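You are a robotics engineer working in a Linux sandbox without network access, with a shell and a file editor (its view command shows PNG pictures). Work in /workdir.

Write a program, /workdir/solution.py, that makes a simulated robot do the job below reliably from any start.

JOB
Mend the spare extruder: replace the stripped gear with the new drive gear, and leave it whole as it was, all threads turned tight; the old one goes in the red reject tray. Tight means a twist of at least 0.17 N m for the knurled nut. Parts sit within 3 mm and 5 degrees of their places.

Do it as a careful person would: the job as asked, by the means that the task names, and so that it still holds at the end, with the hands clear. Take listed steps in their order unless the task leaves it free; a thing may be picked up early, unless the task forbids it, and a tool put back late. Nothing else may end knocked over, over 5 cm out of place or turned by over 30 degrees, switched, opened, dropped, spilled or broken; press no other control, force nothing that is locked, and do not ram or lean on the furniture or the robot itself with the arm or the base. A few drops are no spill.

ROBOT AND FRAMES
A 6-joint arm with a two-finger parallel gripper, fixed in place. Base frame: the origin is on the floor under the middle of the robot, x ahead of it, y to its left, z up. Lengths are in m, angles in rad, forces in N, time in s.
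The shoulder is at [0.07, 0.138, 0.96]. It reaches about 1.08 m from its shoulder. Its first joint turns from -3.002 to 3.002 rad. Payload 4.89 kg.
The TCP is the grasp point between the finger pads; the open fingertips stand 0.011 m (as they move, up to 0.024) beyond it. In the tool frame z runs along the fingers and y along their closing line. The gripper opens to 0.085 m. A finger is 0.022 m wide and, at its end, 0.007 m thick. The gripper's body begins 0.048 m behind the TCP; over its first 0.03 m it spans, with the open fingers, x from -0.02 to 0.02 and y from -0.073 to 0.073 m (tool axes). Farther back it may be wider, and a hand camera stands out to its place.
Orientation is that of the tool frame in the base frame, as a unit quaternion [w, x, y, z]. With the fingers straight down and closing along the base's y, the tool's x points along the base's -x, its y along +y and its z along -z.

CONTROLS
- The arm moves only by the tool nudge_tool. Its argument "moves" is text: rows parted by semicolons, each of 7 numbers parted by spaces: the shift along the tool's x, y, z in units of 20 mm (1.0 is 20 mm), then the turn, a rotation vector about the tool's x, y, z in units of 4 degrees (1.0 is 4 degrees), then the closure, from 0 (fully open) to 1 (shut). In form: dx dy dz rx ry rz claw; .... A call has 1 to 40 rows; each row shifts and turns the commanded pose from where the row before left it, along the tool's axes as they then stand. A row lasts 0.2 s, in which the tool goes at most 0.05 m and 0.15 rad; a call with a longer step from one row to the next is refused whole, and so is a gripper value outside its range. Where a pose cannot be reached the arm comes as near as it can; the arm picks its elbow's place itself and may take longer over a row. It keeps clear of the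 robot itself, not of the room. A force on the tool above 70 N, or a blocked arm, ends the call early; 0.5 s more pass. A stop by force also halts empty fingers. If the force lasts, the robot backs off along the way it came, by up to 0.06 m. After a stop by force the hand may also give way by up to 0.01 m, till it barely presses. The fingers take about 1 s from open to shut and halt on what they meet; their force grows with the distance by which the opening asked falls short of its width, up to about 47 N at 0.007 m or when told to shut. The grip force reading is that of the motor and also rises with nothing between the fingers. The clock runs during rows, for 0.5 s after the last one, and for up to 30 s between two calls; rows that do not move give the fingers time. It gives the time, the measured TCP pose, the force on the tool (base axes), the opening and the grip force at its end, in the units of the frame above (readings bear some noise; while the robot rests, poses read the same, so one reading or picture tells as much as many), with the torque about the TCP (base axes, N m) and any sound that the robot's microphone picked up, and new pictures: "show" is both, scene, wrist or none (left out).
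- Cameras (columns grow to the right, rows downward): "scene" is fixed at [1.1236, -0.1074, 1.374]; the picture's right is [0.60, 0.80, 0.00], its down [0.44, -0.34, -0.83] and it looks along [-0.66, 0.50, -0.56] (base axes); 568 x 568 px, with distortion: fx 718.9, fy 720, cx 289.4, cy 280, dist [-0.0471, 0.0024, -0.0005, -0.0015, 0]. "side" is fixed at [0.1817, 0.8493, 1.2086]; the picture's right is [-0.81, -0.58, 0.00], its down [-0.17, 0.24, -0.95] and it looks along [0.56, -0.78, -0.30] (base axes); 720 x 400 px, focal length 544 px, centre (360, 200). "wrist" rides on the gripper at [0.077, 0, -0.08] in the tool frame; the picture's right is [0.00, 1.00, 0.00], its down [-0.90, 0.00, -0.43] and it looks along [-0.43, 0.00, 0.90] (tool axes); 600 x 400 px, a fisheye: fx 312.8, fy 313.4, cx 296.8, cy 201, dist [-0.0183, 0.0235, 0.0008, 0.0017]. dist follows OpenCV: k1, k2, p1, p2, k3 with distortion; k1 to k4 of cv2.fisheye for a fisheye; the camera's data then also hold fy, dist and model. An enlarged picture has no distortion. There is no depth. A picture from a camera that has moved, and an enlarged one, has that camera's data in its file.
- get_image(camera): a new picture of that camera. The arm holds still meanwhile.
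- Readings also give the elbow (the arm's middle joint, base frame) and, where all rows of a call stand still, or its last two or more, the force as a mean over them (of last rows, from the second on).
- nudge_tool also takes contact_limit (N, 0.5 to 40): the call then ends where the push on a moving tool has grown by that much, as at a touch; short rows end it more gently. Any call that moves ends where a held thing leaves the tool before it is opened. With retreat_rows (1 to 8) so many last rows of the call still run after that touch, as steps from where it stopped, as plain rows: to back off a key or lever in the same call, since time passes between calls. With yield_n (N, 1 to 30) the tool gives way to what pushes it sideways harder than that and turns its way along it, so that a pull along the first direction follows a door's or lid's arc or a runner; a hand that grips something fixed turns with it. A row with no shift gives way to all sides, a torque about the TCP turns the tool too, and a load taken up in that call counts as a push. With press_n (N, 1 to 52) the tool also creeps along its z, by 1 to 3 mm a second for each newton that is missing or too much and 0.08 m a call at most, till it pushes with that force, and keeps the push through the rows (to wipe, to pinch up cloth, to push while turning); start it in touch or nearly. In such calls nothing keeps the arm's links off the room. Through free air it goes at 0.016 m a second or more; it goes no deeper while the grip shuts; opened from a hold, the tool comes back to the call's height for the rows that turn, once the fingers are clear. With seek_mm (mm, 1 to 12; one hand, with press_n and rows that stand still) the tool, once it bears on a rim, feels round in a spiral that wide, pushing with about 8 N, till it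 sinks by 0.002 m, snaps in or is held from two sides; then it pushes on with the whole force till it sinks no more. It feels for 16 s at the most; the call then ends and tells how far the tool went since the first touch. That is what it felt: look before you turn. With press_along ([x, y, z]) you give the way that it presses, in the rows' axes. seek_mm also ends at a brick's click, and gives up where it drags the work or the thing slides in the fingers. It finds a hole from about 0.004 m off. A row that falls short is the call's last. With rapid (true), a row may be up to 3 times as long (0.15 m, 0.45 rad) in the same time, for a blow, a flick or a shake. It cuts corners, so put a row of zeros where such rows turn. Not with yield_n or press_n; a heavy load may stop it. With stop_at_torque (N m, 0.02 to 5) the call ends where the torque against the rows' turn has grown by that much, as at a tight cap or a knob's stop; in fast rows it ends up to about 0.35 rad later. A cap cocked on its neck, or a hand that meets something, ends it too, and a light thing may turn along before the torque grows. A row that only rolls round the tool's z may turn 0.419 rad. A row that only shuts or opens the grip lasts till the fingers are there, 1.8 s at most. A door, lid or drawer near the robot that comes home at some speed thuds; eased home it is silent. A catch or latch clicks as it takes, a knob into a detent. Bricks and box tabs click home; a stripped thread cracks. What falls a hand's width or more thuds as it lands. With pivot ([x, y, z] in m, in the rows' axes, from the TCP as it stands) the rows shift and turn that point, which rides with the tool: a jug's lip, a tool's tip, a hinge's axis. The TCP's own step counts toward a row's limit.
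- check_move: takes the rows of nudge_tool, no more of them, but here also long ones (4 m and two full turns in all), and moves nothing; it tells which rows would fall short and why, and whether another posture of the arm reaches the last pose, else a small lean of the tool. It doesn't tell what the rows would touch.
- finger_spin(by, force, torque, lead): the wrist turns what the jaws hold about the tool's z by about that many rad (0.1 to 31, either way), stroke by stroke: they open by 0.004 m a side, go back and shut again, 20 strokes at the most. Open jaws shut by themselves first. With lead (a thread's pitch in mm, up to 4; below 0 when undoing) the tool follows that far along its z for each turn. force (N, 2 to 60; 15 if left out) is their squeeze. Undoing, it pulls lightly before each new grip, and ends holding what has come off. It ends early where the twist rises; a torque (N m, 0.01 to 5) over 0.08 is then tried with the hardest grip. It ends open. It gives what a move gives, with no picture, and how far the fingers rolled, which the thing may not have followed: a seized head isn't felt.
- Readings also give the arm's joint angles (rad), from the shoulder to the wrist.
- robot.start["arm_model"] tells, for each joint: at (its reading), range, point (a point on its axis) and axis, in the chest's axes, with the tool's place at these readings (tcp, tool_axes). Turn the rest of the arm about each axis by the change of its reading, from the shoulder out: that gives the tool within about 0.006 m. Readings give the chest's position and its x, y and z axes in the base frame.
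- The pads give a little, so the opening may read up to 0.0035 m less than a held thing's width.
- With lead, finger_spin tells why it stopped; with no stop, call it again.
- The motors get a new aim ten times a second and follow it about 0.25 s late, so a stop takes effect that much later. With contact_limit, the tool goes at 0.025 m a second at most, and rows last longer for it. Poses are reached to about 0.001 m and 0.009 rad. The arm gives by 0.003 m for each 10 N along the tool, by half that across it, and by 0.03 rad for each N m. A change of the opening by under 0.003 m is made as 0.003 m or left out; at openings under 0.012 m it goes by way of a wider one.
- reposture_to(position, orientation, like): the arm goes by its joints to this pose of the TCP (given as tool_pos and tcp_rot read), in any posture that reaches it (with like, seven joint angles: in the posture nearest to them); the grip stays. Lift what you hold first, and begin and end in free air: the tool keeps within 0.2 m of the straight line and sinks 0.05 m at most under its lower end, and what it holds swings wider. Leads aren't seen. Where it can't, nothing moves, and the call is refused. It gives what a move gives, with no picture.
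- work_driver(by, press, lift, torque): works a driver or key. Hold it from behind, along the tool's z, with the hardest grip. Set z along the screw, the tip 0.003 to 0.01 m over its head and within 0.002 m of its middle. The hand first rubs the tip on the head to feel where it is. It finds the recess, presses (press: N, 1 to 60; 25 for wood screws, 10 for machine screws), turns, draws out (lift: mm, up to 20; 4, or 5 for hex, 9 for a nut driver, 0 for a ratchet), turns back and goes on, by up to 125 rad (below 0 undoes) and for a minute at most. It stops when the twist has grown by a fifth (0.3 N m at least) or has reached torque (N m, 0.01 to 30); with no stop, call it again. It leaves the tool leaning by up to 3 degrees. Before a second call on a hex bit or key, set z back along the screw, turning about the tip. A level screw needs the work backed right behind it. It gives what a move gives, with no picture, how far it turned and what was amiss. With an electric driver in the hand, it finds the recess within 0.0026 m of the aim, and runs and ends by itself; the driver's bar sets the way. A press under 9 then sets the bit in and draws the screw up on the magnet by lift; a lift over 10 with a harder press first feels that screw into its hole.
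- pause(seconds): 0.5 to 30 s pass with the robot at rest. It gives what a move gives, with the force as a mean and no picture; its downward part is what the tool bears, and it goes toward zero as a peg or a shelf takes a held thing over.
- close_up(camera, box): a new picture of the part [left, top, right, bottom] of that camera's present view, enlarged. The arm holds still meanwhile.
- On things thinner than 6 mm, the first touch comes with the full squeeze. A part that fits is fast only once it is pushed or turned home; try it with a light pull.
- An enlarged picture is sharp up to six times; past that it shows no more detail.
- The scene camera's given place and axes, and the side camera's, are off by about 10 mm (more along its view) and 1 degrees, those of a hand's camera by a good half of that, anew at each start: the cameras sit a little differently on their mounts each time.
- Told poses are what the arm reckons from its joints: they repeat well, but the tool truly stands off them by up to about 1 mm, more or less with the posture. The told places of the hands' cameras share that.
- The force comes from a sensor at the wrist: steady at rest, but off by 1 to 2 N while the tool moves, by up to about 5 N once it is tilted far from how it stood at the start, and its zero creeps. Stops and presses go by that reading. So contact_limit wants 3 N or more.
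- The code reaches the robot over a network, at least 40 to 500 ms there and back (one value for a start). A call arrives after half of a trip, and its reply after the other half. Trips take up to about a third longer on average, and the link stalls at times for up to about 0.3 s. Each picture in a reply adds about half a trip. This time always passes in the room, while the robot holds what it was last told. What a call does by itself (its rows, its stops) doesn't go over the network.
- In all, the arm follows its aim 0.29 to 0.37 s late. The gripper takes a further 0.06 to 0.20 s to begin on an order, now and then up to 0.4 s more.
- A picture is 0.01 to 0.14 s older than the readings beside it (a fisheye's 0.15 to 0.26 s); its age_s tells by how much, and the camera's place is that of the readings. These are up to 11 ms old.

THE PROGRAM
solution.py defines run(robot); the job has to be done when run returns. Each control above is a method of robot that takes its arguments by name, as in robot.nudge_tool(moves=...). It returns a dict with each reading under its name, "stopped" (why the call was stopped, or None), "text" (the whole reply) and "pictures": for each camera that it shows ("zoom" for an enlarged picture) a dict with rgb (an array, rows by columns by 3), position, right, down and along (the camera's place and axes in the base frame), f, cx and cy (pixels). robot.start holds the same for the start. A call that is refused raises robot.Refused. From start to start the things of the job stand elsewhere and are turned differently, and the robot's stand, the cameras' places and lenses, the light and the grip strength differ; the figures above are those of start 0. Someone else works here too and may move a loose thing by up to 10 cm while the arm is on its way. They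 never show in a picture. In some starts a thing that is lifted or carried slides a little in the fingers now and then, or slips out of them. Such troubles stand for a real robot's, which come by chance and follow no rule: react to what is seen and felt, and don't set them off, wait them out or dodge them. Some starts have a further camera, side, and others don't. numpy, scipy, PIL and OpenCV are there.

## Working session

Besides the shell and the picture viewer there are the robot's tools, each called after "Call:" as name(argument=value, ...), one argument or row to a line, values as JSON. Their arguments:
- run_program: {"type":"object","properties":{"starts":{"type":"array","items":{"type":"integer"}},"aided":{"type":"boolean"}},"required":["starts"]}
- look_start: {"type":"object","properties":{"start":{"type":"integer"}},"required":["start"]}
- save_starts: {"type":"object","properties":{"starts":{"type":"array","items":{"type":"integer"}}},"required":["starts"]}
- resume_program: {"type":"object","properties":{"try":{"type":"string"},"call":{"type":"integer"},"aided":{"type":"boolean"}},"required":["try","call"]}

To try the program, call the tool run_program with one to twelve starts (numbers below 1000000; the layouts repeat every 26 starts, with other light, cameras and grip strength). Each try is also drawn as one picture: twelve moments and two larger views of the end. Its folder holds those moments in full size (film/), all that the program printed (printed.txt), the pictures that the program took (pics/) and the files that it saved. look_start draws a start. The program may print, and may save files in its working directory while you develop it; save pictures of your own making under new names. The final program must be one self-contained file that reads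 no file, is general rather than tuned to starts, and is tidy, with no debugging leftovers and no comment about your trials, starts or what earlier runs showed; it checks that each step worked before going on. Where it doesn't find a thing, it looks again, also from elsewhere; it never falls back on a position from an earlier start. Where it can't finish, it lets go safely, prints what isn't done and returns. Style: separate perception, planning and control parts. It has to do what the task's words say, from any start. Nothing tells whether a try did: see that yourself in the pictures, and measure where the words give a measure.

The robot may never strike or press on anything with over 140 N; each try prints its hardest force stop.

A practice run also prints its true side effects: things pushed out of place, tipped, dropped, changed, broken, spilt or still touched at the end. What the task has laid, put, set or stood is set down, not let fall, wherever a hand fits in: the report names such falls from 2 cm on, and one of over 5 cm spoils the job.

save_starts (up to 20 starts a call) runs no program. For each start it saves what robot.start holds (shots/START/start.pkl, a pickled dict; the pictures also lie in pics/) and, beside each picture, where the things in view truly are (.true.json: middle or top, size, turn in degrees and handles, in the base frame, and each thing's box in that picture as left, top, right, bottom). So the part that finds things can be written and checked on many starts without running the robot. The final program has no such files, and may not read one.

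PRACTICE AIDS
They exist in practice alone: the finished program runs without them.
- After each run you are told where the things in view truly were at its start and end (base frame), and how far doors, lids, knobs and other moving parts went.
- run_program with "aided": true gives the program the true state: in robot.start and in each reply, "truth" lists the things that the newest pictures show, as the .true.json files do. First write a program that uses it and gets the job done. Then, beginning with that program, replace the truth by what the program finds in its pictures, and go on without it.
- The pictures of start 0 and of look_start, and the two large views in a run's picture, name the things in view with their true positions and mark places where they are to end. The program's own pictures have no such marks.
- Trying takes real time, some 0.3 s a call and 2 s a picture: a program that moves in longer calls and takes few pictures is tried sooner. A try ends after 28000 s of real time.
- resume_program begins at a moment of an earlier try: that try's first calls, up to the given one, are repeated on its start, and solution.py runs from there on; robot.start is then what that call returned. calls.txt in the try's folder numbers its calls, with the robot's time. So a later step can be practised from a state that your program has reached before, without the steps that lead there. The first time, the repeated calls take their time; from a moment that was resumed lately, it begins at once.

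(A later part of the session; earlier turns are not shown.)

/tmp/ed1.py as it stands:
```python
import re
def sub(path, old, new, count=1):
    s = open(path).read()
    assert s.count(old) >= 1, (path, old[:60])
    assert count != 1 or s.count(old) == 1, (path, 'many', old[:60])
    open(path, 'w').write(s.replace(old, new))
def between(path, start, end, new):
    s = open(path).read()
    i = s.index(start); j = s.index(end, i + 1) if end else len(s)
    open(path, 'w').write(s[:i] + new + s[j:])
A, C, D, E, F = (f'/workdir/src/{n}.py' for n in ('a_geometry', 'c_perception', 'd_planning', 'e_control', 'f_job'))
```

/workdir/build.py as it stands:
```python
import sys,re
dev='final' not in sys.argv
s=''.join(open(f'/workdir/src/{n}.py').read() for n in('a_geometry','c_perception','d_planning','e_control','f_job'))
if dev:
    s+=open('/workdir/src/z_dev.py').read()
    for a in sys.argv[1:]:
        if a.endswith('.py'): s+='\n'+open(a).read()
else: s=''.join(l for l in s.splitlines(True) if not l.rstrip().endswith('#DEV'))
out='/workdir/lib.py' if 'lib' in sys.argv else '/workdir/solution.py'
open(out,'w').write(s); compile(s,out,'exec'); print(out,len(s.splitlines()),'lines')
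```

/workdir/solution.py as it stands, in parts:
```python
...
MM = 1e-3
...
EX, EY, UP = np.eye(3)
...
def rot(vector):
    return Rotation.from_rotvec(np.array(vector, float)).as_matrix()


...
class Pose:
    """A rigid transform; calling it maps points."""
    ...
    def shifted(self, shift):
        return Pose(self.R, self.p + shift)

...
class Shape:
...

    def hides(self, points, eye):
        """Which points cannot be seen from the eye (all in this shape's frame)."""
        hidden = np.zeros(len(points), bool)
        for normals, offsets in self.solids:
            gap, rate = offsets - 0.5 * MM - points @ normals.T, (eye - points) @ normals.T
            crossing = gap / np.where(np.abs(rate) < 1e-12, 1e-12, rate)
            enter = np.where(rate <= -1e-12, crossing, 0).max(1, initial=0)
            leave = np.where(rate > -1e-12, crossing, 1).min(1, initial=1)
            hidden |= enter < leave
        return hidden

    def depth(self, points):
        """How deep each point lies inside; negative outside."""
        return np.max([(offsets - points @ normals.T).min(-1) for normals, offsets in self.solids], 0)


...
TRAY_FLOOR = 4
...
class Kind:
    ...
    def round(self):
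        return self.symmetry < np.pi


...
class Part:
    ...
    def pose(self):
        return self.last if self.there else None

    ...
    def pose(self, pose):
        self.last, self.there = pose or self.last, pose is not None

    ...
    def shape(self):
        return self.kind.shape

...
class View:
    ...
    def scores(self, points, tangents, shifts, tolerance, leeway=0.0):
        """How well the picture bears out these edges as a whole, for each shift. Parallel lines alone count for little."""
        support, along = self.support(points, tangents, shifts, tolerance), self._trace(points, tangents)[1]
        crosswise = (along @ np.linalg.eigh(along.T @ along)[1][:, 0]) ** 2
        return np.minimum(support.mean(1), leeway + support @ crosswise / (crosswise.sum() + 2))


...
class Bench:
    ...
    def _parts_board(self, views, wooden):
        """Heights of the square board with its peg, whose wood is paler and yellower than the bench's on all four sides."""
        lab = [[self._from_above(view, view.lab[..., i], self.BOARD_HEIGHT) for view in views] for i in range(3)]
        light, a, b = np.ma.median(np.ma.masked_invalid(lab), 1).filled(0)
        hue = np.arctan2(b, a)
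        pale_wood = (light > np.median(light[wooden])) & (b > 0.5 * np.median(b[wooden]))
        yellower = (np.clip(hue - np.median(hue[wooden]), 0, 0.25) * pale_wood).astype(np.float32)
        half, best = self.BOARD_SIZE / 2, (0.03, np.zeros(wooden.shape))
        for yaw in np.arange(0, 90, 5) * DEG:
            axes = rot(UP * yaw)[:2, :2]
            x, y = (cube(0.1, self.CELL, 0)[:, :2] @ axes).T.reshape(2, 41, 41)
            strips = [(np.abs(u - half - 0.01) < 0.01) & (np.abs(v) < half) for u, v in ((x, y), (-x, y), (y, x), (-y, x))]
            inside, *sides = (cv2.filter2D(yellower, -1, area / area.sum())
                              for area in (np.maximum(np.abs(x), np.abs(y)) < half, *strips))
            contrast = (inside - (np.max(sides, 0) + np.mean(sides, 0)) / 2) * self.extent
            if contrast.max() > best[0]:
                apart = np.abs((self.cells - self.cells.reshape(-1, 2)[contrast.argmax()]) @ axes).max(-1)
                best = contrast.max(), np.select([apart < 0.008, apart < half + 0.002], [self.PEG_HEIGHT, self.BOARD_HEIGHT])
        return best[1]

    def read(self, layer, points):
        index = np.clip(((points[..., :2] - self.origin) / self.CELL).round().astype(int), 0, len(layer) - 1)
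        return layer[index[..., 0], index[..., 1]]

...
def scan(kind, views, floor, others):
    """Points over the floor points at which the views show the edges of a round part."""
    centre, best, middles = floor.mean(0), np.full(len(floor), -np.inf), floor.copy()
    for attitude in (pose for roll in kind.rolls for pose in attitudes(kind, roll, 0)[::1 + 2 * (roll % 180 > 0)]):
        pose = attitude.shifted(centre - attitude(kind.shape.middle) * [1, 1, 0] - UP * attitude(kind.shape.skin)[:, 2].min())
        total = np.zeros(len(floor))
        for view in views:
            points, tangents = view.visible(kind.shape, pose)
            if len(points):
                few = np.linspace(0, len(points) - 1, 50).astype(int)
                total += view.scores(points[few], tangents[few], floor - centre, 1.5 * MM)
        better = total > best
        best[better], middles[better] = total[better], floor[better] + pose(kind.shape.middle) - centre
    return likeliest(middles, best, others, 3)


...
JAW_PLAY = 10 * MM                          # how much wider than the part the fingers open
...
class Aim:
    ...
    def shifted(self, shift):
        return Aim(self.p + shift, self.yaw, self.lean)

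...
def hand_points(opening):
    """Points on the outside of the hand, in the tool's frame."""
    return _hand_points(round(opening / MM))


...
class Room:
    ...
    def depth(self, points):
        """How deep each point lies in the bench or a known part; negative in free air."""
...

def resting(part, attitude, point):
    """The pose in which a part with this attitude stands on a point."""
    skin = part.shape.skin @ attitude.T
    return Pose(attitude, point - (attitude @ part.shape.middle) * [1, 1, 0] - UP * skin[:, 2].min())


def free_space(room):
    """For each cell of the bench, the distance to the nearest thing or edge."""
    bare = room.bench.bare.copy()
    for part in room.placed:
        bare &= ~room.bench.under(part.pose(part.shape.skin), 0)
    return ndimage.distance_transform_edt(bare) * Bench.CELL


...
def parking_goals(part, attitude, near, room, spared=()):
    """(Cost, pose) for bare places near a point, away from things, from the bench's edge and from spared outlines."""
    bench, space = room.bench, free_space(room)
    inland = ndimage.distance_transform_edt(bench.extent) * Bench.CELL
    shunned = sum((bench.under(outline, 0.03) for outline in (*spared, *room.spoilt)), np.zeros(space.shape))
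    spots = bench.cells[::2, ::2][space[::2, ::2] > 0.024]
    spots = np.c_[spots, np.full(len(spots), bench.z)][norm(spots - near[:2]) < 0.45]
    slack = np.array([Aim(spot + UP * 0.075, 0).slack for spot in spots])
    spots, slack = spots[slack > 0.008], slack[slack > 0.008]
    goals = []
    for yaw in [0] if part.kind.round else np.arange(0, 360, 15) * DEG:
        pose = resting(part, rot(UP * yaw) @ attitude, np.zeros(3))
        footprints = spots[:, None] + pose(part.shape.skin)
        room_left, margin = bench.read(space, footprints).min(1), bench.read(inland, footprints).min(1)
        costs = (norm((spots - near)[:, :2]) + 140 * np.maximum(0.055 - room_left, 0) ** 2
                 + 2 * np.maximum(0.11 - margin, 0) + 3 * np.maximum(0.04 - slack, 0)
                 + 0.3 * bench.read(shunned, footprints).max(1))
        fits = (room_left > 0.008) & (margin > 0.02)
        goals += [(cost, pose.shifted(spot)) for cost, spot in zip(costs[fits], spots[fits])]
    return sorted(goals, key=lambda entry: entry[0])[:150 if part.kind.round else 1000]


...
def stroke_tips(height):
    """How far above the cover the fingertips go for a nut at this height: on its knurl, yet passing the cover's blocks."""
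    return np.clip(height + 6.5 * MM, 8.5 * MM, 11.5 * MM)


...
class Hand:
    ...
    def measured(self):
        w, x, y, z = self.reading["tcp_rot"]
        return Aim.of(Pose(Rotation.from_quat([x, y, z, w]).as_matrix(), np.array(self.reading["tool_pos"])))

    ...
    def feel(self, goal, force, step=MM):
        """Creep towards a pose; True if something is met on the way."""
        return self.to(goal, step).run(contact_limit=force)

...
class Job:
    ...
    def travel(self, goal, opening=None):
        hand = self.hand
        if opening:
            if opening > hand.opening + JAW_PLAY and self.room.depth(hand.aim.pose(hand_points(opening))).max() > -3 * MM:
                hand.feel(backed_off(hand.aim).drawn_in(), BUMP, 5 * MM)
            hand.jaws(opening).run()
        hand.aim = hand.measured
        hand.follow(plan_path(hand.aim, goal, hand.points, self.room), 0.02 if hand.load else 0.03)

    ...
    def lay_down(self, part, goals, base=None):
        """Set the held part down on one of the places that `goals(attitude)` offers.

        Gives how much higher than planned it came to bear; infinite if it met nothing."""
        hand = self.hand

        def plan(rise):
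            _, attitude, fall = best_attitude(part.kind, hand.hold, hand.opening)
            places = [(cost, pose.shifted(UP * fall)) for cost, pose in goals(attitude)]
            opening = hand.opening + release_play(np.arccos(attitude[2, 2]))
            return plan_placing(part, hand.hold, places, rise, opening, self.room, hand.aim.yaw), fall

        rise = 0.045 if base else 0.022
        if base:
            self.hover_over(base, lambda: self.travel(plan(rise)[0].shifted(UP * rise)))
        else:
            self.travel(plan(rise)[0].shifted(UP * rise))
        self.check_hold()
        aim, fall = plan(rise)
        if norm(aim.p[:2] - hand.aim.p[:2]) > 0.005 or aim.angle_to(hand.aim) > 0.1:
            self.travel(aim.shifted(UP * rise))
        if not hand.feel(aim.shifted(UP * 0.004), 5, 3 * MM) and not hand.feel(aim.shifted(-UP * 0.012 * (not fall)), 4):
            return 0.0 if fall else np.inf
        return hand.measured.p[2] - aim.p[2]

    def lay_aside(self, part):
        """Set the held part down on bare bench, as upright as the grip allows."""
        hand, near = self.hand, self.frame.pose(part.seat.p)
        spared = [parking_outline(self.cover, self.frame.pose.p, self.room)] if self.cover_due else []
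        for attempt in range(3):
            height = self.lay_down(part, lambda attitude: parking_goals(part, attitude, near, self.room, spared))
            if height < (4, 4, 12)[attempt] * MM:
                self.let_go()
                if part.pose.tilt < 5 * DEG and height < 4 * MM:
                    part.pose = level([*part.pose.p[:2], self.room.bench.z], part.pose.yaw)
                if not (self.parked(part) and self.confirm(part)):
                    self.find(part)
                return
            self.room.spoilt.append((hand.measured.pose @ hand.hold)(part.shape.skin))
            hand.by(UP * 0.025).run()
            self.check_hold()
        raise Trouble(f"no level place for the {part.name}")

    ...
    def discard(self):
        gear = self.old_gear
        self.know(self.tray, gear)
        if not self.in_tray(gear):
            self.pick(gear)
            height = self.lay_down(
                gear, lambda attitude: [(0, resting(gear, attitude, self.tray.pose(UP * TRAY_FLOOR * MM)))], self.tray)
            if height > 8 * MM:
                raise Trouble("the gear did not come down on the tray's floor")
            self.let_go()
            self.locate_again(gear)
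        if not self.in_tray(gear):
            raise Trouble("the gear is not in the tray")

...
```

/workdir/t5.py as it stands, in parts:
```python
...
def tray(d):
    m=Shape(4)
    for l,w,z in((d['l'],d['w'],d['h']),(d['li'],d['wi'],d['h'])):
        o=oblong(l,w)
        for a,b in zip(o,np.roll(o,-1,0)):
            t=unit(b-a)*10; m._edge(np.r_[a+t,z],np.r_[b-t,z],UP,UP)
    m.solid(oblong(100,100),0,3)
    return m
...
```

```bash
cd /workdir && python3 - <<'EOF'
exec(open('/tmp/ed1.py').read())
sub(C, '"""How well the picture bears out these edges as a whole, for each shift. Parallel lines alone count for little."""', '"""How well the picture bears out these edges, for each shift. Parallel lines alone count for little."""')
sub(C, '''"""Heights of the square board with its peg, whose wood is paler and yellower than the bench's on all four sides."""''', '''"""Heights of the square board with its peg, whose wood is paler and yellower than the bench all round."""''')
sub(C, '''            strips = [(np.abs(u - half - 0.01) < 0.01) & (np.abs(v) < half) for u, v in ((x, y), (-x, y), (y, x), (-y, x))]
''', '''            strips = [(np.abs(u - half - 0.01) < 0.01) & (np.abs(v) < half)
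                      for u, v in ((x, y), (-x, y), (y, x), (-y, x))]
''')
sub(C, '''                apart = np.abs((self.cells - self.cells.reshape(-1, 2)[contrast.argmax()]) @ axes).max(-1)
                best = contrast.max(), np.select([apart < 0.008, apart < half + 0.002], [self.PEG_HEIGHT, self.BOARD_HEIGHT])
''', '''                out = np.abs((self.cells - self.cells.reshape(-1, 2)[contrast.argmax()]) @ axes).max(-1)
                heights = np.select([out < 0.008, out < half + 0.002], [self.PEG_HEIGHT, self.BOARD_HEIGHT])
                best = contrast.max(), heights
''')
sub(C, '''        pose = attitude.shifted(centre - attitude(kind.shape.middle) * [1, 1, 0] - UP * attitude(kind.shape.skin)[:, 2].min())
''', '''        pose = kind.shape.resting(attitude.R, centre)
''')
sub(A, '''    def hides(self, points, eye):''', '''    def resting(self, attitude, point):
        """The pose in which the thing, turned by this rotation, stands on a point."""
        foot = (self.skin @ attitude.T)[:, 2].min()
        return Pose(attitude, point - (attitude @ self.middle) * [1, 1, 0] - UP * foot)

    def hides(self, points, eye):''')
between(D, 'def resting(part', 'def free_space', '')
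sub(D, 'resting(part, rot(UP * yaw) @ attitude, np.zeros(3))', 'part.shape.resting(rot(UP * yaw) @ attitude, np.zeros(3))')
sub(F, '''            height = self.lay_down(
                gear, lambda attitude: [(0, resting(gear, attitude, self.tray.pose(UP * TRAY_FLOOR * MM)))], self.tray)
''', '''            height = self.lay_down(gear, places, self.tray)
''')
sub(F, '''        gear = self.old_gear
        self.know''', '''        def places(attitude):
            return [(0, gear.shape.resting(attitude, self.tray.pose(UP * TRAY_FLOOR * MM)))]

        gear = self.old_gear
        self.know''')
sub(D, '''"""How far above the cover the fingertips go for a nut at this height: on its knurl, yet passing the cover's blocks."""''', '''"""How far above the cover the fingertips go for a nut at this height: on its knurl, yet over the blocks."""''')
sub(F, '''            if opening > hand.opening + JAW_PLAY and self.room.depth(hand.aim.pose(hand_points(opening))).max() > -3 * MM:
''', '''            cramped = self.room.depth(hand.aim.pose(hand_points(opening))).max() > -3 * MM
            if cramped and opening > hand.opening + JAW_PLAY:
''')
sub(F, '''        if not hand.feel(aim.shifted(UP * 0.004), 5, 3 * MM) and not hand.feel(aim.shifted(-UP * 0.012 * (not fall)), 4):
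            return 0.0 if fall else np.inf
        return hand.measured.p[2] - aim.p[2]
''', '''        lowest = aim if fall else aim.shifted(-UP * 0.012)
        if hand.feel(aim.shifted(UP * 0.004), 5, 3 * MM) or hand.feel(lowest, 4):
            return hand.measured.p[2] - aim.p[2]
        return 0.0 if fall else np.inf
''')
EOF
grep -n "resting(" src/*.py x_*.py | cut -c1-150; python3 build.py final; awk 'length>120' solution.py; python3 build.py
```

```text
src/a_geometry.py:177:    def resting(self, attitude, point):
src/c_perception.py:535:        pose = kind.shape.resting(attitude.R, centre)
src/d_planning.py:394:        pose = part.shape.resting(rot(UP * yaw) @ attitude, np.zeros(3))
src/f_job.py:516:            return [(0, gear.shape.resting(attitude, self.tray.pose(UP * TRAY_FLOOR * MM)))]
/workdir/solution.py 2227 lines
/workdir/solution.py 2302 lines
```

Call:
run_program(
  starts=[143,144,145,146,147,148,150,151,152,153,155,156],
  aided=true,
)

```text
start 143: the program ran to its end; ended at 928 s after 349 calls; force stops 0; side effects: none; picture: runs/045_start143/film.png
truly, at the start (base frame, m): spare extruder middle [0.796, 0.16, 0.868], turned -48.0 degrees; motor pinion middle [0.774, 0.189, 0.889], turned -30.0 degrees; new drive gear middle [0.592, 0.306, 0.837], turned 77.0 degrees; gear cover middle [0.798, 0.163, 0.91], turned -48.0 degrees; knurled nut middle [0.758, 0.207, 0.916], turned -48.0 degrees; knurled nut middle [0.839, 0.118, 0.916], turned -48.0 degrees; stripped gear middle [0.798, 0.163, 0.89], turned -48.0 degrees; red reject tray top [0.851, 0.326, 0.824], turned 112.0 degrees
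truly, at the end (base frame, m): spare extruder middle [0.796, 0.16, 0.868], turned -48.0 degrees; motor pinion middle [0.775, 0.189, 0.889], turned -30.0 degrees; new drive gear middle [0.799, 0.163, 0.89], turned 76.0 degrees; gear cover middle [0.799, 0.163, 0.91], turned -48.0 degrees; knurled nut middle [0.759, 0.207, 0.916], turned 163.0 degrees; knurled nut middle [0.839, 0.118, 0.916], turned 123.0 degrees; stripped gear middle [0.851, 0.325, 0.834], turned -48.0 degrees; red reject tray top [0.851, 0.326, 0.824], turned 112.0 degrees; lamp head middle [1.134, 0.131, 0.977], turned to -0.0 degrees (shut 0.0, open 60.0); red reject tray middle [0.851, 0.326, 0.832], turned 112.0 degrees; lamp plug middle [1.048, 0.377, 0.867], turned -45.0 degrees; lamp neck middle [1.223, 0.049, 0.986], turned to -0.1 degrees (shut 0.0, open 50.0); printer plug middle [0.967, 0.459, 0.867], turned -45.0 degrees
truly, parts that move: lamp head turns from 0 (shut) to 60 (open) degrees: -0 at the start, -0 to -0 on the way, -0 at the end; spray bottle trigger turns from 0 (shut) to 20 (open) degrees: -0 at the start, -0 to -0 on the way, -0 at the end; lamp neck turns from 0 (shut) to 50 (open) degrees: -0.1 at the start, -0.1 to -0.1 on the way, -0.1 at the end
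[349] The extruder is mended.

start 144: the program ran to its end; ended at 821 s after 349 calls; force stops 0; side effects: none; picture: runs/045_start144/film.png
truly, at the start (base frame, m): spare extruder middle [0.869, 0.146, 0.868], turned -22.0 degrees; motor pinion middle [0.837, 0.163, 0.889], turned -4.0 degrees; new drive gear middle [0.926, 0.303, 0.83], turned 155.0 degrees; gear cover middle [0.87, 0.15, 0.91], turned -22.0 degrees; knurled nut middle [0.814, 0.172, 0.916], turned -22.0 degrees; knurled nut middle [0.926, 0.128, 0.916], turned -22.0 degrees; stripped gear middle [0.87, 0.15, 0.89], turned -22.0 degrees; red reject tray top [0.689, 0.254, 0.824], turned -47.0 degrees; red reject tray middle [0.689, 0.254, 0.832], turned -47.0 degrees; spray bottle trigger middle [0.737, 0.596, 1.0], turned to -0.0 degrees (shut 0.0, open 20.0)
truly, at the end (base frame, m): spare extruder middle [0.869, 0.146, 0.868], turned -22.0 degrees; motor pinion middle [0.837, 0.163, 0.889], turned 1.0 degrees; new drive gear middle [0.871, 0.149, 0.89], turned 156.0 degrees; gear cover middle [0.87, 0.149, 0.91], turned -22.0 degrees; knurled nut middle [0.815, 0.172, 0.916], turned -169.0 degrees; knurled nut middle [0.926, 0.127, 0.916], turned -167.0 degrees; stripped gear middle [0.688, 0.253, 0.834], turned -22.0 degrees; red reject tray top [0.689, 0.254, 0.824], turned -47.0 degrees; lamp head middle [1.169, 0.095, 0.977], turned to -0.0 degrees (shut 0.0, open 60.0); red reject tray middle [0.689, 0.254, 0.832], turned -47.0 degrees; lamp plug middle [1.084, 0.342, 0.867], turned -45.0 degrees; printer plug middle [1.003, 0.423, 0.867], turned -45.0 degrees; lamp neck middle [1.258, 0.013, 0.986], turned to -0.1 degrees (shut 0.0, open 50.0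); parts board middle [0.739, 0.421, 0.829], turned -45.0 degrees; dryer plug middle [0.921, 0.504, 0.867], turned -45.0 degrees
truly, parts that move: spray bottle trigger turns from 0 (shut) to 20 (open) degrees: -0 at the start, -0 to -0 on the way, -0 at the end; lamp head turns from 0 (shut) to 60 (open) degrees: -0 at the start, -0 to -0 on the way, -0 at the end; lamp neck turns from 0 (shut) to 50 (open) degrees: -0.1 at the start, -0.1 to -0.1 on the way, -0.1 at the end
[349] The extruder is mended.

start 145: the program ran to its end; ended at 933 s after 346 calls; force stops 0; side effects: none; picture: runs/045_start145/film.png
truly, at the start (base frame, m): spare extruder middle [0.855, 0.199, 0.868], turned -31.0 degrees; motor pinion middle [0.826, 0.22, 0.889], turned -13.0 degrees; new drive gear middle [0.821, 0.476, 0.835], turned -162.0 degrees; gear cover middle [0.857, 0.202, 0.91], turned -31.0 degrees; knurled nut middle [0.805, 0.232, 0.916], turned -31.0 degrees; knurled nut middle [0.909, 0.171, 0.916], turned -31.0 degrees; stripped gear middle [0.857, 0.202, 0.89], turned -31.0 degrees; red reject tray top [0.64, 0.322, 0.824], turned -45.0 degrees
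truly, at the end (base frame, m): spare extruder middle [0.855, 0.198, 0.868], turned -30.0 degrees; motor pinion middle [0.825, 0.219, 0.889], turned -16.0 degrees; new drive gear middle [0.857, 0.201, 0.89], turned 154.0 degrees; gear cover middle [0.857, 0.202, 0.91], turned -30.0 degrees; knurled nut middle [0.805, 0.232, 0.916], turned -173.0 degrees; knurled nut middle [0.908, 0.171, 0.916], turned -175.0 degrees; stripped gear middle [0.64, 0.322, 0.834], turned -30.0 degrees; red reject tray top [0.64, 0.322, 0.824], turned -45.0 degrees; lamp head middle [1.169, 0.095, 0.977], turned to -0.0 degrees (shut 0.0, open 60.0); lamp plug middle [1.084, 0.342, 0.867], turned -45.0 degrees; printer plug middle [1.003, 0.423, 0.867], turned -45.0 degrees; red reject tray middle [0.64, 0.322, 0.832], turned -45.0 degrees; parts board middle [0.735, 0.432, 0.829], turned -28.0 degrees; dryer plug middle [0.921, 0.504, 0.867], turned -45.0 degrees; lamp neck middle [1.258, 0.013, 0.986], turned to -0.1 degrees (shut 0.0, open 50.0)
truly, parts that move: lamp head turns from 0 (shut) to 60 (open) degrees: -0 at the start, -0 to -0 on the way, -0 at the end; spray bottle trigger turns from 0 (shut) to 20 (open) degrees: -0 at the start, -0 to -0 on the way, -0 at the end; lamp neck turns from 0 (shut) to 50 (open) degrees: -0.1 at the start, -0.1 to -0.1 on the way, -0.1 at the end
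[346] The extruder is mended.

start 146: the program ran to its end; ended at 800 s after 349 calls; force stops 0; side effects: none; picture: runs/045_start146/film.png
truly, at the start (base frame, m): spare extruder middle [0.836, 0.284, 0.868], turned -41.0 degrees; motor pinion middle [0.811, 0.31, 0.889], turned -23.0 degrees; new drive gear middle [0.735, 0.454, 0.83], turned -53.0 degrees; gear cover middle [0.839, 0.287, 0.91], turned -41.0 degrees; knurled nut middle [0.793, 0.326, 0.916], turned -41.0 degrees; knurled nut middle [0.884, 0.247, 0.916], turned -41.0 degrees; stripped gear middle [0.839, 0.287, 0.89], turned -41.0 degrees; red reject tray top [0.569, 0.463, 0.824], turned -45.0 degrees; red reject tray middle [0.569, 0.463, 0.832], turned -45.0 degrees
truly, at the end (base frame, m): spare extruder middle [0.836, 0.284, 0.868], turned -40.0 degrees; motor pinion middle [0.811, 0.309, 0.889], turned -23.0 degrees; new drive gear middle [0.838, 0.286, 0.89], turned -53.0 degrees; gear cover middle [0.838, 0.287, 0.91], turned -40.0 degrees; knurled nut middle [0.792, 0.325, 0.916], turned 5.0 degrees; knurled nut middle [0.884, 0.247, 0.916], turned 165.0 degrees; stripped gear middle [0.569, 0.463, 0.834], turned -41.0 degrees; red reject tray top [0.569, 0.463, 0.824], turned -45.0 degrees; lamp head middle [1.099, 0.236, 0.977], turned to -0.0 degrees (shut 0.0, open 60.0); lamp neck middle [1.187, 0.155, 0.986], turned to -0.1 degrees (shut 0.0, open 50.0); lamp plug middle [1.013, 0.483, 0.867], turned -45.0 degrees; printer plug middle [0.932, 0.564, 0.867], turned -45.0 degrees; desk lamp middle [1.196, 0.169, 0.882], turned -45.0 degrees
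truly, parts that move: lamp head turns from 0 (shut) to 60 (open) degrees: -0 at the start, -0 to -0 on the way, -0 at the end; lamp neck turns from 0 (shut) to 50 (open) degrees: -0.1 at the start, -0.1 to -0.1 on the way, -0.1 at the end; spray bottle trigger turns from 0 (shut) to 20 (open) degrees: -0 at the start, -0 to -0 on the way, -0 at the end
[349] The extruder is mended.

start 147: the program ran to its end; ended at 897 s after 381 calls; force stops 0; side effects: none; picture: runs/045_start147/film.png
truly, at the start (base frame, m): spare extruder middle [0.835, 0.132, 0.868], turned -38.0 degrees; motor pinion middle [0.809, 0.157, 0.889], turned -20.0 degrees; new drive gear middle [0.884, 0.256, 0.83], turned 149.0 degrees; gear cover middle [0.837, 0.134, 0.91], turned -38.0 degrees; knurled nut middle [0.79, 0.171, 0.916], turned -38.0 degrees; knurled nut middle [0.885, 0.098, 0.916], turned -38.0 degrees; stripped gear middle [0.837, 0.134, 0.89], turned -38.0 degrees; red reject tray top [0.675, 0.286, 0.824], turned -45.0 degrees
truly, at the end (base frame, m): spare extruder middle [0.835, 0.131, 0.868], turned -38.0 degrees; motor pinion middle [0.809, 0.156, 0.889], turned -20.0 degrees; new drive gear middle [0.837, 0.134, 0.89], turned 156.0 degrees; gear cover middle [0.837, 0.134, 0.91], turned -38.0 degrees; knurled nut middle [0.789, 0.171, 0.916], turned 5.0 degrees; knurled nut middle [0.885, 0.097, 0.916], turned -78.0 degrees; stripped gear middle [0.673, 0.285, 0.834], turned -38.0 degrees; red reject tray top [0.675, 0.286, 0.824], turned -45.0 degrees; lamp head middle [1.205, 0.06, 0.977], turned to -0.0 degrees (shut 0.0, open 60.0); lamp plug middle [1.119, 0.306, 0.867], turned -45.0 degrees; red reject tray middle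 [0.675, 0.286, 0.832], turned -45.0 degrees; printer plug middle [1.038, 0.387, 0.867], turned -45.0 degrees; parts board middle [0.774, 0.385, 0.829], turned -45.0 degrees; dryer plug middle [0.957, 0.469, 0.867], turned -45.0 degrees; lamp neck middle [1.293, -0.022, 0.986], turned to -0.1 degrees (shut 0.0, open 50.0)
truly, parts that move: lamp head turns from 0 (shut) to 60 (open) degrees: -0 at the start, -0 to -0 on the way, -0 at the end; spray bottle trigger turns from 0 (shut) to 20 (open) degrees: -0 at the start, -0 to -0 on the way, -0 at the end; lamp switch turns from -12 (shut) to 12 (open) degrees: -12 at the start, -12 to -12 on the way, -12 at the end; lamp neck turns from 0 (shut) to 50 (open) degrees: -0.1 at the start, -0.1 to -0.1 on the way, -0.1 at the end
[381] The extruder is mended.

start 148: the program ran to its end; ended at 861 s after 361 calls; force stops 0; side effects: none; picture: runs/045_start148/film.png
truly, at the start (base frame, m): spare extruder middle [0.751, 0.24, 0.868], turned -15.0 degrees; motor pinion middle [0.717, 0.253, 0.889], turned 3.0 degrees; new drive gear middle [0.881, 0.331, 0.83], turned -103.0 degrees; gear cover middle [0.752, 0.244, 0.91], turned -15.0 degrees; knurled nut middle [0.694, 0.259, 0.916], turned -15.0 degrees; knurled nut middle [0.809, 0.228, 0.916], turned -15.0 degrees; stripped gear middle [0.752, 0.244, 0.89], turned -15.0 degrees; red reject tray top [0.605, 0.357, 0.824], turned -45.0 degrees; red reject tray middle [0.605, 0.357, 0.832], turned -45.0 degrees; spray bottle trigger middle [0.702, 0.631, 1.0], turned to -0.0 degrees (shut 0.0, open 20.0)
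truly, at the end (base frame, m): spare extruder middle [0.751, 0.24, 0.868], turned -15.0 degrees; motor pinion middle [0.717, 0.253, 0.889], turned 12.0 degrees; new drive gear middle [0.752, 0.243, 0.89], turned -103.0 degrees; gear cover middle [0.752, 0.244, 0.91], turned -15.0 degrees; knurled nut middle [0.694, 0.259, 0.916], turned 23.0 degrees; knurled nut middle [0.81, 0.228, 0.916], turned 172.0 degrees; stripped gear middle [0.605, 0.357, 0.834], turned -15.0 degrees; red reject tray top [0.605, 0.357, 0.824], turned -45.0 degrees; printer plug middle [0.967, 0.458, 0.867], turned -45.0 degrees; lamp plug middle [1.049, 0.377, 0.867], turned -45.0 degrees; lamp head middle [1.134, 0.13, 0.977], turned to -0.0 degrees (shut 0.0, open 60.0); red reject tray middle [0.605, 0.357, 0.832], turned -45.0 degrees; parts board middle [0.704, 0.456, 0.829], turned -45.0 degrees; dryer plug middle [0.886, 0.54, 0.867], turned -45.0 degrees; spray bottle trigger middle [0.702, 0.631, 1.0], turned to -0.0 degrees (shut 0.0, open 20.0); alcohol spray bottle middle [0.728, 0.615, 0.932], turned -31.0 degrees
truly, parts that move: spray bottle trigger turns from 0 (shut) to 20 (open) degrees: -0 at the start, -0 to -0 on the way, -0 at the end; lamp head turns from 0 (shut) to 60 (open) degrees: -0 at the start, -0 to -0 on the way, -0 at the end
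[361] The extruder is mended.

start 150: the program ran to its end; ended at 840 s after 348 calls; force stops 0; side effects: none; picture: runs/045_start150/film.png
truly, at the start (base frame, m): spare extruder middle [0.783, 0.22, 0.868], turned -31.0 degrees; motor pinion middle [0.753, 0.242, 0.889], turned -13.0 degrees; new drive gear middle [0.82, 0.391, 0.835], turned 117.0 degrees; gear cover middle [0.784, 0.223, 0.91], turned -31.0 degrees; knurled nut middle [0.733, 0.254, 0.916], turned -31.0 degrees; knurled nut middle [0.836, 0.193, 0.916], turned -31.0 degrees; stripped gear middle [0.784, 0.223, 0.89], turned -31.0 degrees; red reject tray top [0.604, 0.357, 0.824], turned -45.0 degrees; red reject tray middle [0.604, 0.357, 0.832], turned -45.0 degrees; spray bottle trigger middle [0.702, 0.631, 1.0], turned to -0.0 degrees (shut 0.0, open 20.0); parts board middle [0.741, 0.431, 0.829], turned -48.0 degrees
truly, at the end (base frame, m): spare extruder middle [0.782, 0.22, 0.868], turned -31.0 degrees; motor pinion middle [0.753, 0.242, 0.889], turned -5.0 degrees; new drive gear middle [0.784, 0.223, 0.89], turned 116.0 degrees; gear cover middle [0.783, 0.223, 0.91], turned -31.0 degrees; knurled nut middle [0.732, 0.254, 0.916], turned -171.0 degrees; knurled nut middle [0.835, 0.192, 0.916], turned -173.0 degrees; stripped gear middle [0.606, 0.356, 0.834], turned -31.0 degrees; red reject tray top [0.604, 0.357, 0.824], turned -45.0 degrees; lamp head middle [1.134, 0.131, 0.977], turned to -0.0 degrees (shut 0.0, open 60.0); lamp plug middle [1.048, 0.377, 0.867], turned -45.0 degrees; printer plug middle [0.967, 0.459, 0.867], turned -45.0 degrees; parts board middle [0.741, 0.431, 0.829], turned -48.0 degrees; red reject tray middle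 [0.604, 0.357, 0.832], turned -45.0 degrees; dryer plug middle [0.886, 0.54, 0.867], turned -45.0 degrees; lamp neck middle [1.223, 0.049, 0.986], turned to -0.1 degrees (shut 0.0, open 50.0)
truly, parts that move: spray bottle trigger turns from 0 (shut) to 20 (open) degrees: -0 at the start, -0 to -0 on the way, -0 at the end; lamp head turns from 0 (shut) to 60 (open) degrees: -0 at the start, -0 to -0 on the way, -0 at the end; lamp neck turns from 0 (shut) to 50 (open) degrees: -0.1 at the start, -0.1 to -0.1 on the way, -0.1 at the end
[348] The extruder is mended.

start 151: the program ran to its end; ended at 847 s after 354 calls; force stops 0; side effects: none; picture: runs/045_start151/film.png
truly, at the start (base frame, m): spare extruder middle [0.735, 0.275, 0.868], turned -51.0 degrees; motor pinion middle [0.715, 0.305, 0.889], turned -33.0 degrees; new drive gear middle [0.721, 0.536, 0.839], turned -144.0 degrees; gear cover middle [0.737, 0.277, 0.91], turned -51.0 degrees; knurled nut middle [0.7, 0.324, 0.916], turned -51.0 degrees; knurled nut middle [0.775, 0.23, 0.916], turned -51.0 degrees; stripped gear middle [0.737, 0.277, 0.89], turned -51.0 degrees; red reject tray top [0.569, 0.392, 0.824], turned -45.0 degrees
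truly, at the end (base frame, m): spare extruder middle [0.735, 0.273, 0.868], turned -53.0 degrees; motor pinion middle [0.716, 0.304, 0.889], turned -41.0 degrees; new drive gear middle [0.738, 0.275, 0.89], turned -145.0 degrees; gear cover middle [0.738, 0.275, 0.91], turned -52.0 degrees; knurled nut middle [0.701, 0.323, 0.916], turned 109.0 degrees; knurled nut middle [0.774, 0.228, 0.916], turned 173.0 degrees; stripped gear middle [0.57, 0.392, 0.834], turned -52.0 degrees; red reject tray top [0.569, 0.392, 0.824], turned -45.0 degrees; lamp head middle [1.099, 0.166, 0.977], turned to -0.0 degrees (shut 0.0, open 60.0); lamp plug middle [1.013, 0.412, 0.867], turned -45.0 degrees; printer plug middle [0.932, 0.494, 0.867], turned -45.0 degrees; red reject tray middle [0.569, 0.392, 0.832], turned -45.0 degrees; parts board middle [0.723, 0.493, 0.829], turned -44.0 degrees; dryer plug middle [0.851, 0.575, 0.867], turned -45.0 degrees
truly, parts that move: lamp head turns from 0 (shut) to 60 (open) degrees: -0 at the start, -0 to -0 on the way, -0 at the end; spray bottle trigger turns from 0 (shut) to 20 (open) degrees: -0 at the start, -0 to -0 on the way, -0 at the end
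[354] The extruder is mended.

start 152: the program ran to its end; ended at 944 s after 341 calls; force stops 0; side effects: none; picture: runs/045_start152/film.png
truly, at the start (base frame, m): spare extruder middle [0.733, 0.336, 0.868], turned -45.0 degrees; motor pinion middle [0.71, 0.364, 0.889], turned -27.0 degrees; new drive gear middle [0.712, 0.548, 0.839], turned 135.0 degrees; gear cover middle [0.735, 0.338, 0.91], turned -45.0 degrees; knurled nut middle [0.693, 0.381, 0.916], turned -45.0 degrees; knurled nut middle [0.778, 0.296, 0.916], turned -45.0 degrees; stripped gear middle [0.735, 0.338, 0.89], turned -45.0 degrees; red reject tray top [0.569, 0.463, 0.824], turned -45.0 degrees
truly, at the end (base frame, m): spare extruder middle [0.732, 0.336, 0.868], turned -45.0 degrees; motor pinion middle [0.709, 0.364, 0.889], turned -26.0 degrees; new drive gear middle [0.735, 0.338, 0.89], turned 134.0 degrees; gear cover middle [0.735, 0.338, 0.91], turned -45.0 degrees; knurled nut middle [0.692, 0.38, 0.916], turned -4.0 degrees; knurled nut middle [0.777, 0.296, 0.916], turned -167.0 degrees; stripped gear middle [0.57, 0.464, 0.834], turned -45.0 degrees; red reject tray top [0.569, 0.463, 0.824], turned -45.0 degrees; lamp head middle [1.099, 0.236, 0.977], turned to -0.0 degrees (shut 0.0, open 60.0); lamp plug middle [1.013, 0.483, 0.867], turned -45.0 degrees; printer plug middle [0.932, 0.564, 0.867], turned -45.0 degrees; red reject tray middle [0.569, 0.463, 0.832], turned -45.0 degrees; parts board middle [0.656, 0.557, 0.829], turned -43.0 degrees; dryer plug middle [0.851, 0.646, 0.867], turned -45.0 degrees; lamp neck middle [1.187, 0.155, 0.986], turned to -0.1 degrees (shut 0.0, open 50.0)
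truly, parts that move: lamp head turns from 0 (shut) to 60 (open) degrees: -0 at the start, -0 to -0 on the way, -0 at the end; lamp neck turns from 0 (shut) to 50 (open) degrees: -0.1 at the start, -0.1 to -0.1 on the way, -0.1 at the end; spray bottle trigger turns from 0 (shut) to 20 (open) degrees: -0 at the start, -0 to -0 on the way, -0 at the end
[341] The extruder is mended.

start 153: the program ran to its end; ended at 891 s after 377 calls; force stops 0; side effects: none; picture: runs/045_start153/film.png
truly, at the start (base frame, m): spare extruder middle [0.792, 0.323, 0.868], turned -5.0 degrees; motor pinion middle [0.757, 0.33, 0.889], turned 13.0 degrees; new drive gear middle [0.804, 0.544, 0.839], turned 11.0 degrees; gear cover middle [0.793, 0.326, 0.91], turned -5.0 degrees; knurled nut middle [0.733, 0.332, 0.916], turned -5.0 degrees; knurled nut middle [0.853, 0.321, 0.916], turned -5.0 degrees; stripped gear middle [0.793, 0.326, 0.89], turned -5.0 degrees; red reject tray top [0.605, 0.428, 0.824], turned -45.0 degrees
truly, at the end (base frame, m): spare extruder middle [0.792, 0.323, 0.868], turned -5.0 degrees; motor pinion middle [0.757, 0.329, 0.889], turned 12.0 degrees; new drive gear middle [0.793, 0.326, 0.89], turned 11.0 degrees; gear cover middle [0.792, 0.326, 0.91], turned -5.0 degrees; knurled nut middle [0.733, 0.331, 0.916], turned -152.0 degrees; knurled nut middle [0.852, 0.321, 0.916], turned -83.0 degrees; stripped gear middle [0.604, 0.428, 0.834], turned -5.0 degrees; red reject tray top [0.605, 0.428, 0.824], turned -45.0 degrees; printer plug middle [0.967, 0.529, 0.867], turned -45.0 degrees; lamp plug middle [1.049, 0.448, 0.867], turned -45.0 degrees; lamp head middle [1.134, 0.201, 0.977], turned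 to -0.0 degrees (shut 0.0, open 60.0); parts board middle [0.753, 0.531, 0.829], turned -47.0 degrees; red reject tray middle [0.605, 0.428, 0.832], turned -45.0 degrees; dryer plug middle [0.886, 0.61, 0.867], turned -45.0 degrees; spray bottle trigger middle [0.702, 0.702, 1.0], turned to -0.0 degrees (shut 0.0, open 20.0); alcohol spray bottle middle [0.728, 0.686, 0.932], turned -31.0 degrees
truly, parts that move: lamp head turns from 0 (shut) to 60 (open) degrees: -0 at the start, -0 to -0 on the way, -0 at the end; spray bottle trigger turns from 0 (shut) to 20 (open) degrees: -0 at the start, -0 to -0 on the way, -0 at the end
[289] While trying to fit and tighten the second knurled nut: stopped in row 23: the held thing left the tool; the commanded pose is now the measured one
[377] The extruder is mended.

start 155: the program ran to its end; ended at 917 s after 363 calls; force stops 0; side effects: none; picture: runs/045_start155/film.png
truly, at the start (base frame, m): spare extruder middle [0.742, 0.452, 0.868], turned -17.0 degrees; motor pinion middle [0.708, 0.466, 0.889], turned 1.0 degrees; new drive gear middle [0.527, 0.511, 0.83], turned 139.0 degrees; gear cover middle [0.743, 0.456, 0.91], turned -17.0 degrees; knurled nut middle [0.685, 0.473, 0.916], turned -17.0 degrees; knurled nut middle [0.8, 0.438, 0.916], turned -17.0 degrees; stripped gear middle [0.743, 0.456, 0.89], turned -17.0 degrees; red reject tray top [0.428, 0.605, 0.824], turned -45.0 degrees; red reject tray middle [0.428, 0.605, 0.832], turned -45.0 degrees
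truly, at the end (base frame, m): spare extruder middle [0.742, 0.452, 0.868], turned -16.0 degrees; motor pinion middle [0.708, 0.465, 0.889], turned -2.0 degrees; new drive gear middle [0.743, 0.455, 0.89], turned 139.0 degrees; gear cover middle [0.742, 0.456, 0.91], turned -17.0 degrees; knurled nut middle [0.685, 0.472, 0.916], turned 18.0 degrees; knurled nut middle [0.8, 0.438, 0.916], turned 140.0 degrees; stripped gear middle [0.429, 0.605, 0.834], turned -17.0 degrees; red reject tray top [0.428, 0.605, 0.824], turned -45.0 degrees; lamp head middle [0.957, 0.378, 0.977], turned to -0.0 degrees (shut 0.0, open 60.0); lamp plug middle [0.872, 0.624, 0.867], turned -45.0 degrees; lamp neck middle [1.046, 0.296, 0.986], turned to -0.1 degrees (shut 0.0, open 50.0); printer plug middle [0.791, 0.706, 0.867], turned -45.0 degrees; lamp switch middle [1.039, 0.335, 0.857], turned to -12.0 degrees (shut -12.0, open 12.0); desk lamp middle [1.054, 0.31, 0.882], turned -45.0 degrees; masking tape middle [1.025, 0.742, 1.112], turned -45.0 degrees; dryer plug middle [0.709, 0.787, 0.867], turned -45.0 degrees
truly, parts that move: lamp head turns from 0 (shut) to 60 (open) degrees: -0 at the start, -0 to -0 on the way, -0 at the end; lamp neck turns from 0 (shut) to 50 (open) degrees: -0.1 at the start, -0.1 to -0.1 on the way, -0.1 at the end; lamp switch turns from -12 (shut) to 12 (open) degrees: -12 at the start, -12 to -12 on the way, -12 at the end; spray bottle trigger turns from 0 (shut) to 20 (open) degrees: -0 at the start, -0 to -0 on the way, -0 at the end
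[363] The extruder is mended.

start 156: the program ran to its end; ended at 870 s after 363 calls; force stops 0; side effects: none; picture: runs/045_start156/film.png
truly, at the start (base frame, m): spare extruder middle [0.771, 0.254, 0.868], turned -110.0 degrees; motor pinion middle [0.787, 0.287, 0.889], turned -92.0 degrees; new drive gear middle [0.64, 0.489, 0.839], turned -1.0 degrees; gear cover middle [0.774, 0.253, 0.91], turned -110.0 degrees; knurled nut middle [0.795, 0.31, 0.916], turned -110.0 degrees; knurled nut middle [0.754, 0.197, 0.916], turned -110.0 degrees; stripped gear middle [0.774, 0.253, 0.89], turned -110.0 degrees; red reject tray top [0.605, 0.357, 0.824], turned -45.0 degrees
truly, at the end (base frame, m): spare extruder middle [0.771, 0.255, 0.868], turned -110.0 degrees; motor pinion middle [0.786, 0.287, 0.889], turned -91.0 degrees; new drive gear middle [0.774, 0.254, 0.89], turned -1.0 degrees; gear cover middle [0.774, 0.254, 0.91], turned -110.0 degrees; knurled nut middle [0.794, 0.31, 0.916], turned 104.0 degrees; knurled nut middle [0.754, 0.197, 0.916], turned 146.0 degrees; stripped gear middle [0.605, 0.357, 0.834], turned -110.0 degrees; red reject tray top [0.605, 0.357, 0.824], turned -45.0 degrees; printer plug middle [0.967, 0.458, 0.867], turned -45.0 degrees; dryer plug middle [0.886, 0.54, 0.867], turned -45.0 degrees; red reject tray middle [0.605, 0.357, 0.832], turned -45.0 degrees; parts board middle [0.687, 0.474, 0.829], turned -38.0 degrees; lamp plug middle [1.049, 0.377, 0.867], turned -45.0 degrees; spray bottle trigger middle [0.702, 0.631, 1.0], turned to -0.0 degrees (shut 0.0, open 20.0); alcohol spray bottle middle [0.728, 0.615, 0.932], turned -31.0 degrees; lamp head middle [1.134, 0.13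, 0.977], turned to -0.0 degrees (shut 0.0, open 60.0)
truly, parts that move: lamp head turns from 0 (shut) to 60 (open) degrees: -0 at the start, -0 to -0 on the way, -0 at the end; spray bottle trigger turns from 0 (shut) to 20 (open) degrees: -0 at the start, -0 to -0 on the way, -0 at the end
[363] The extruder is mended.
```

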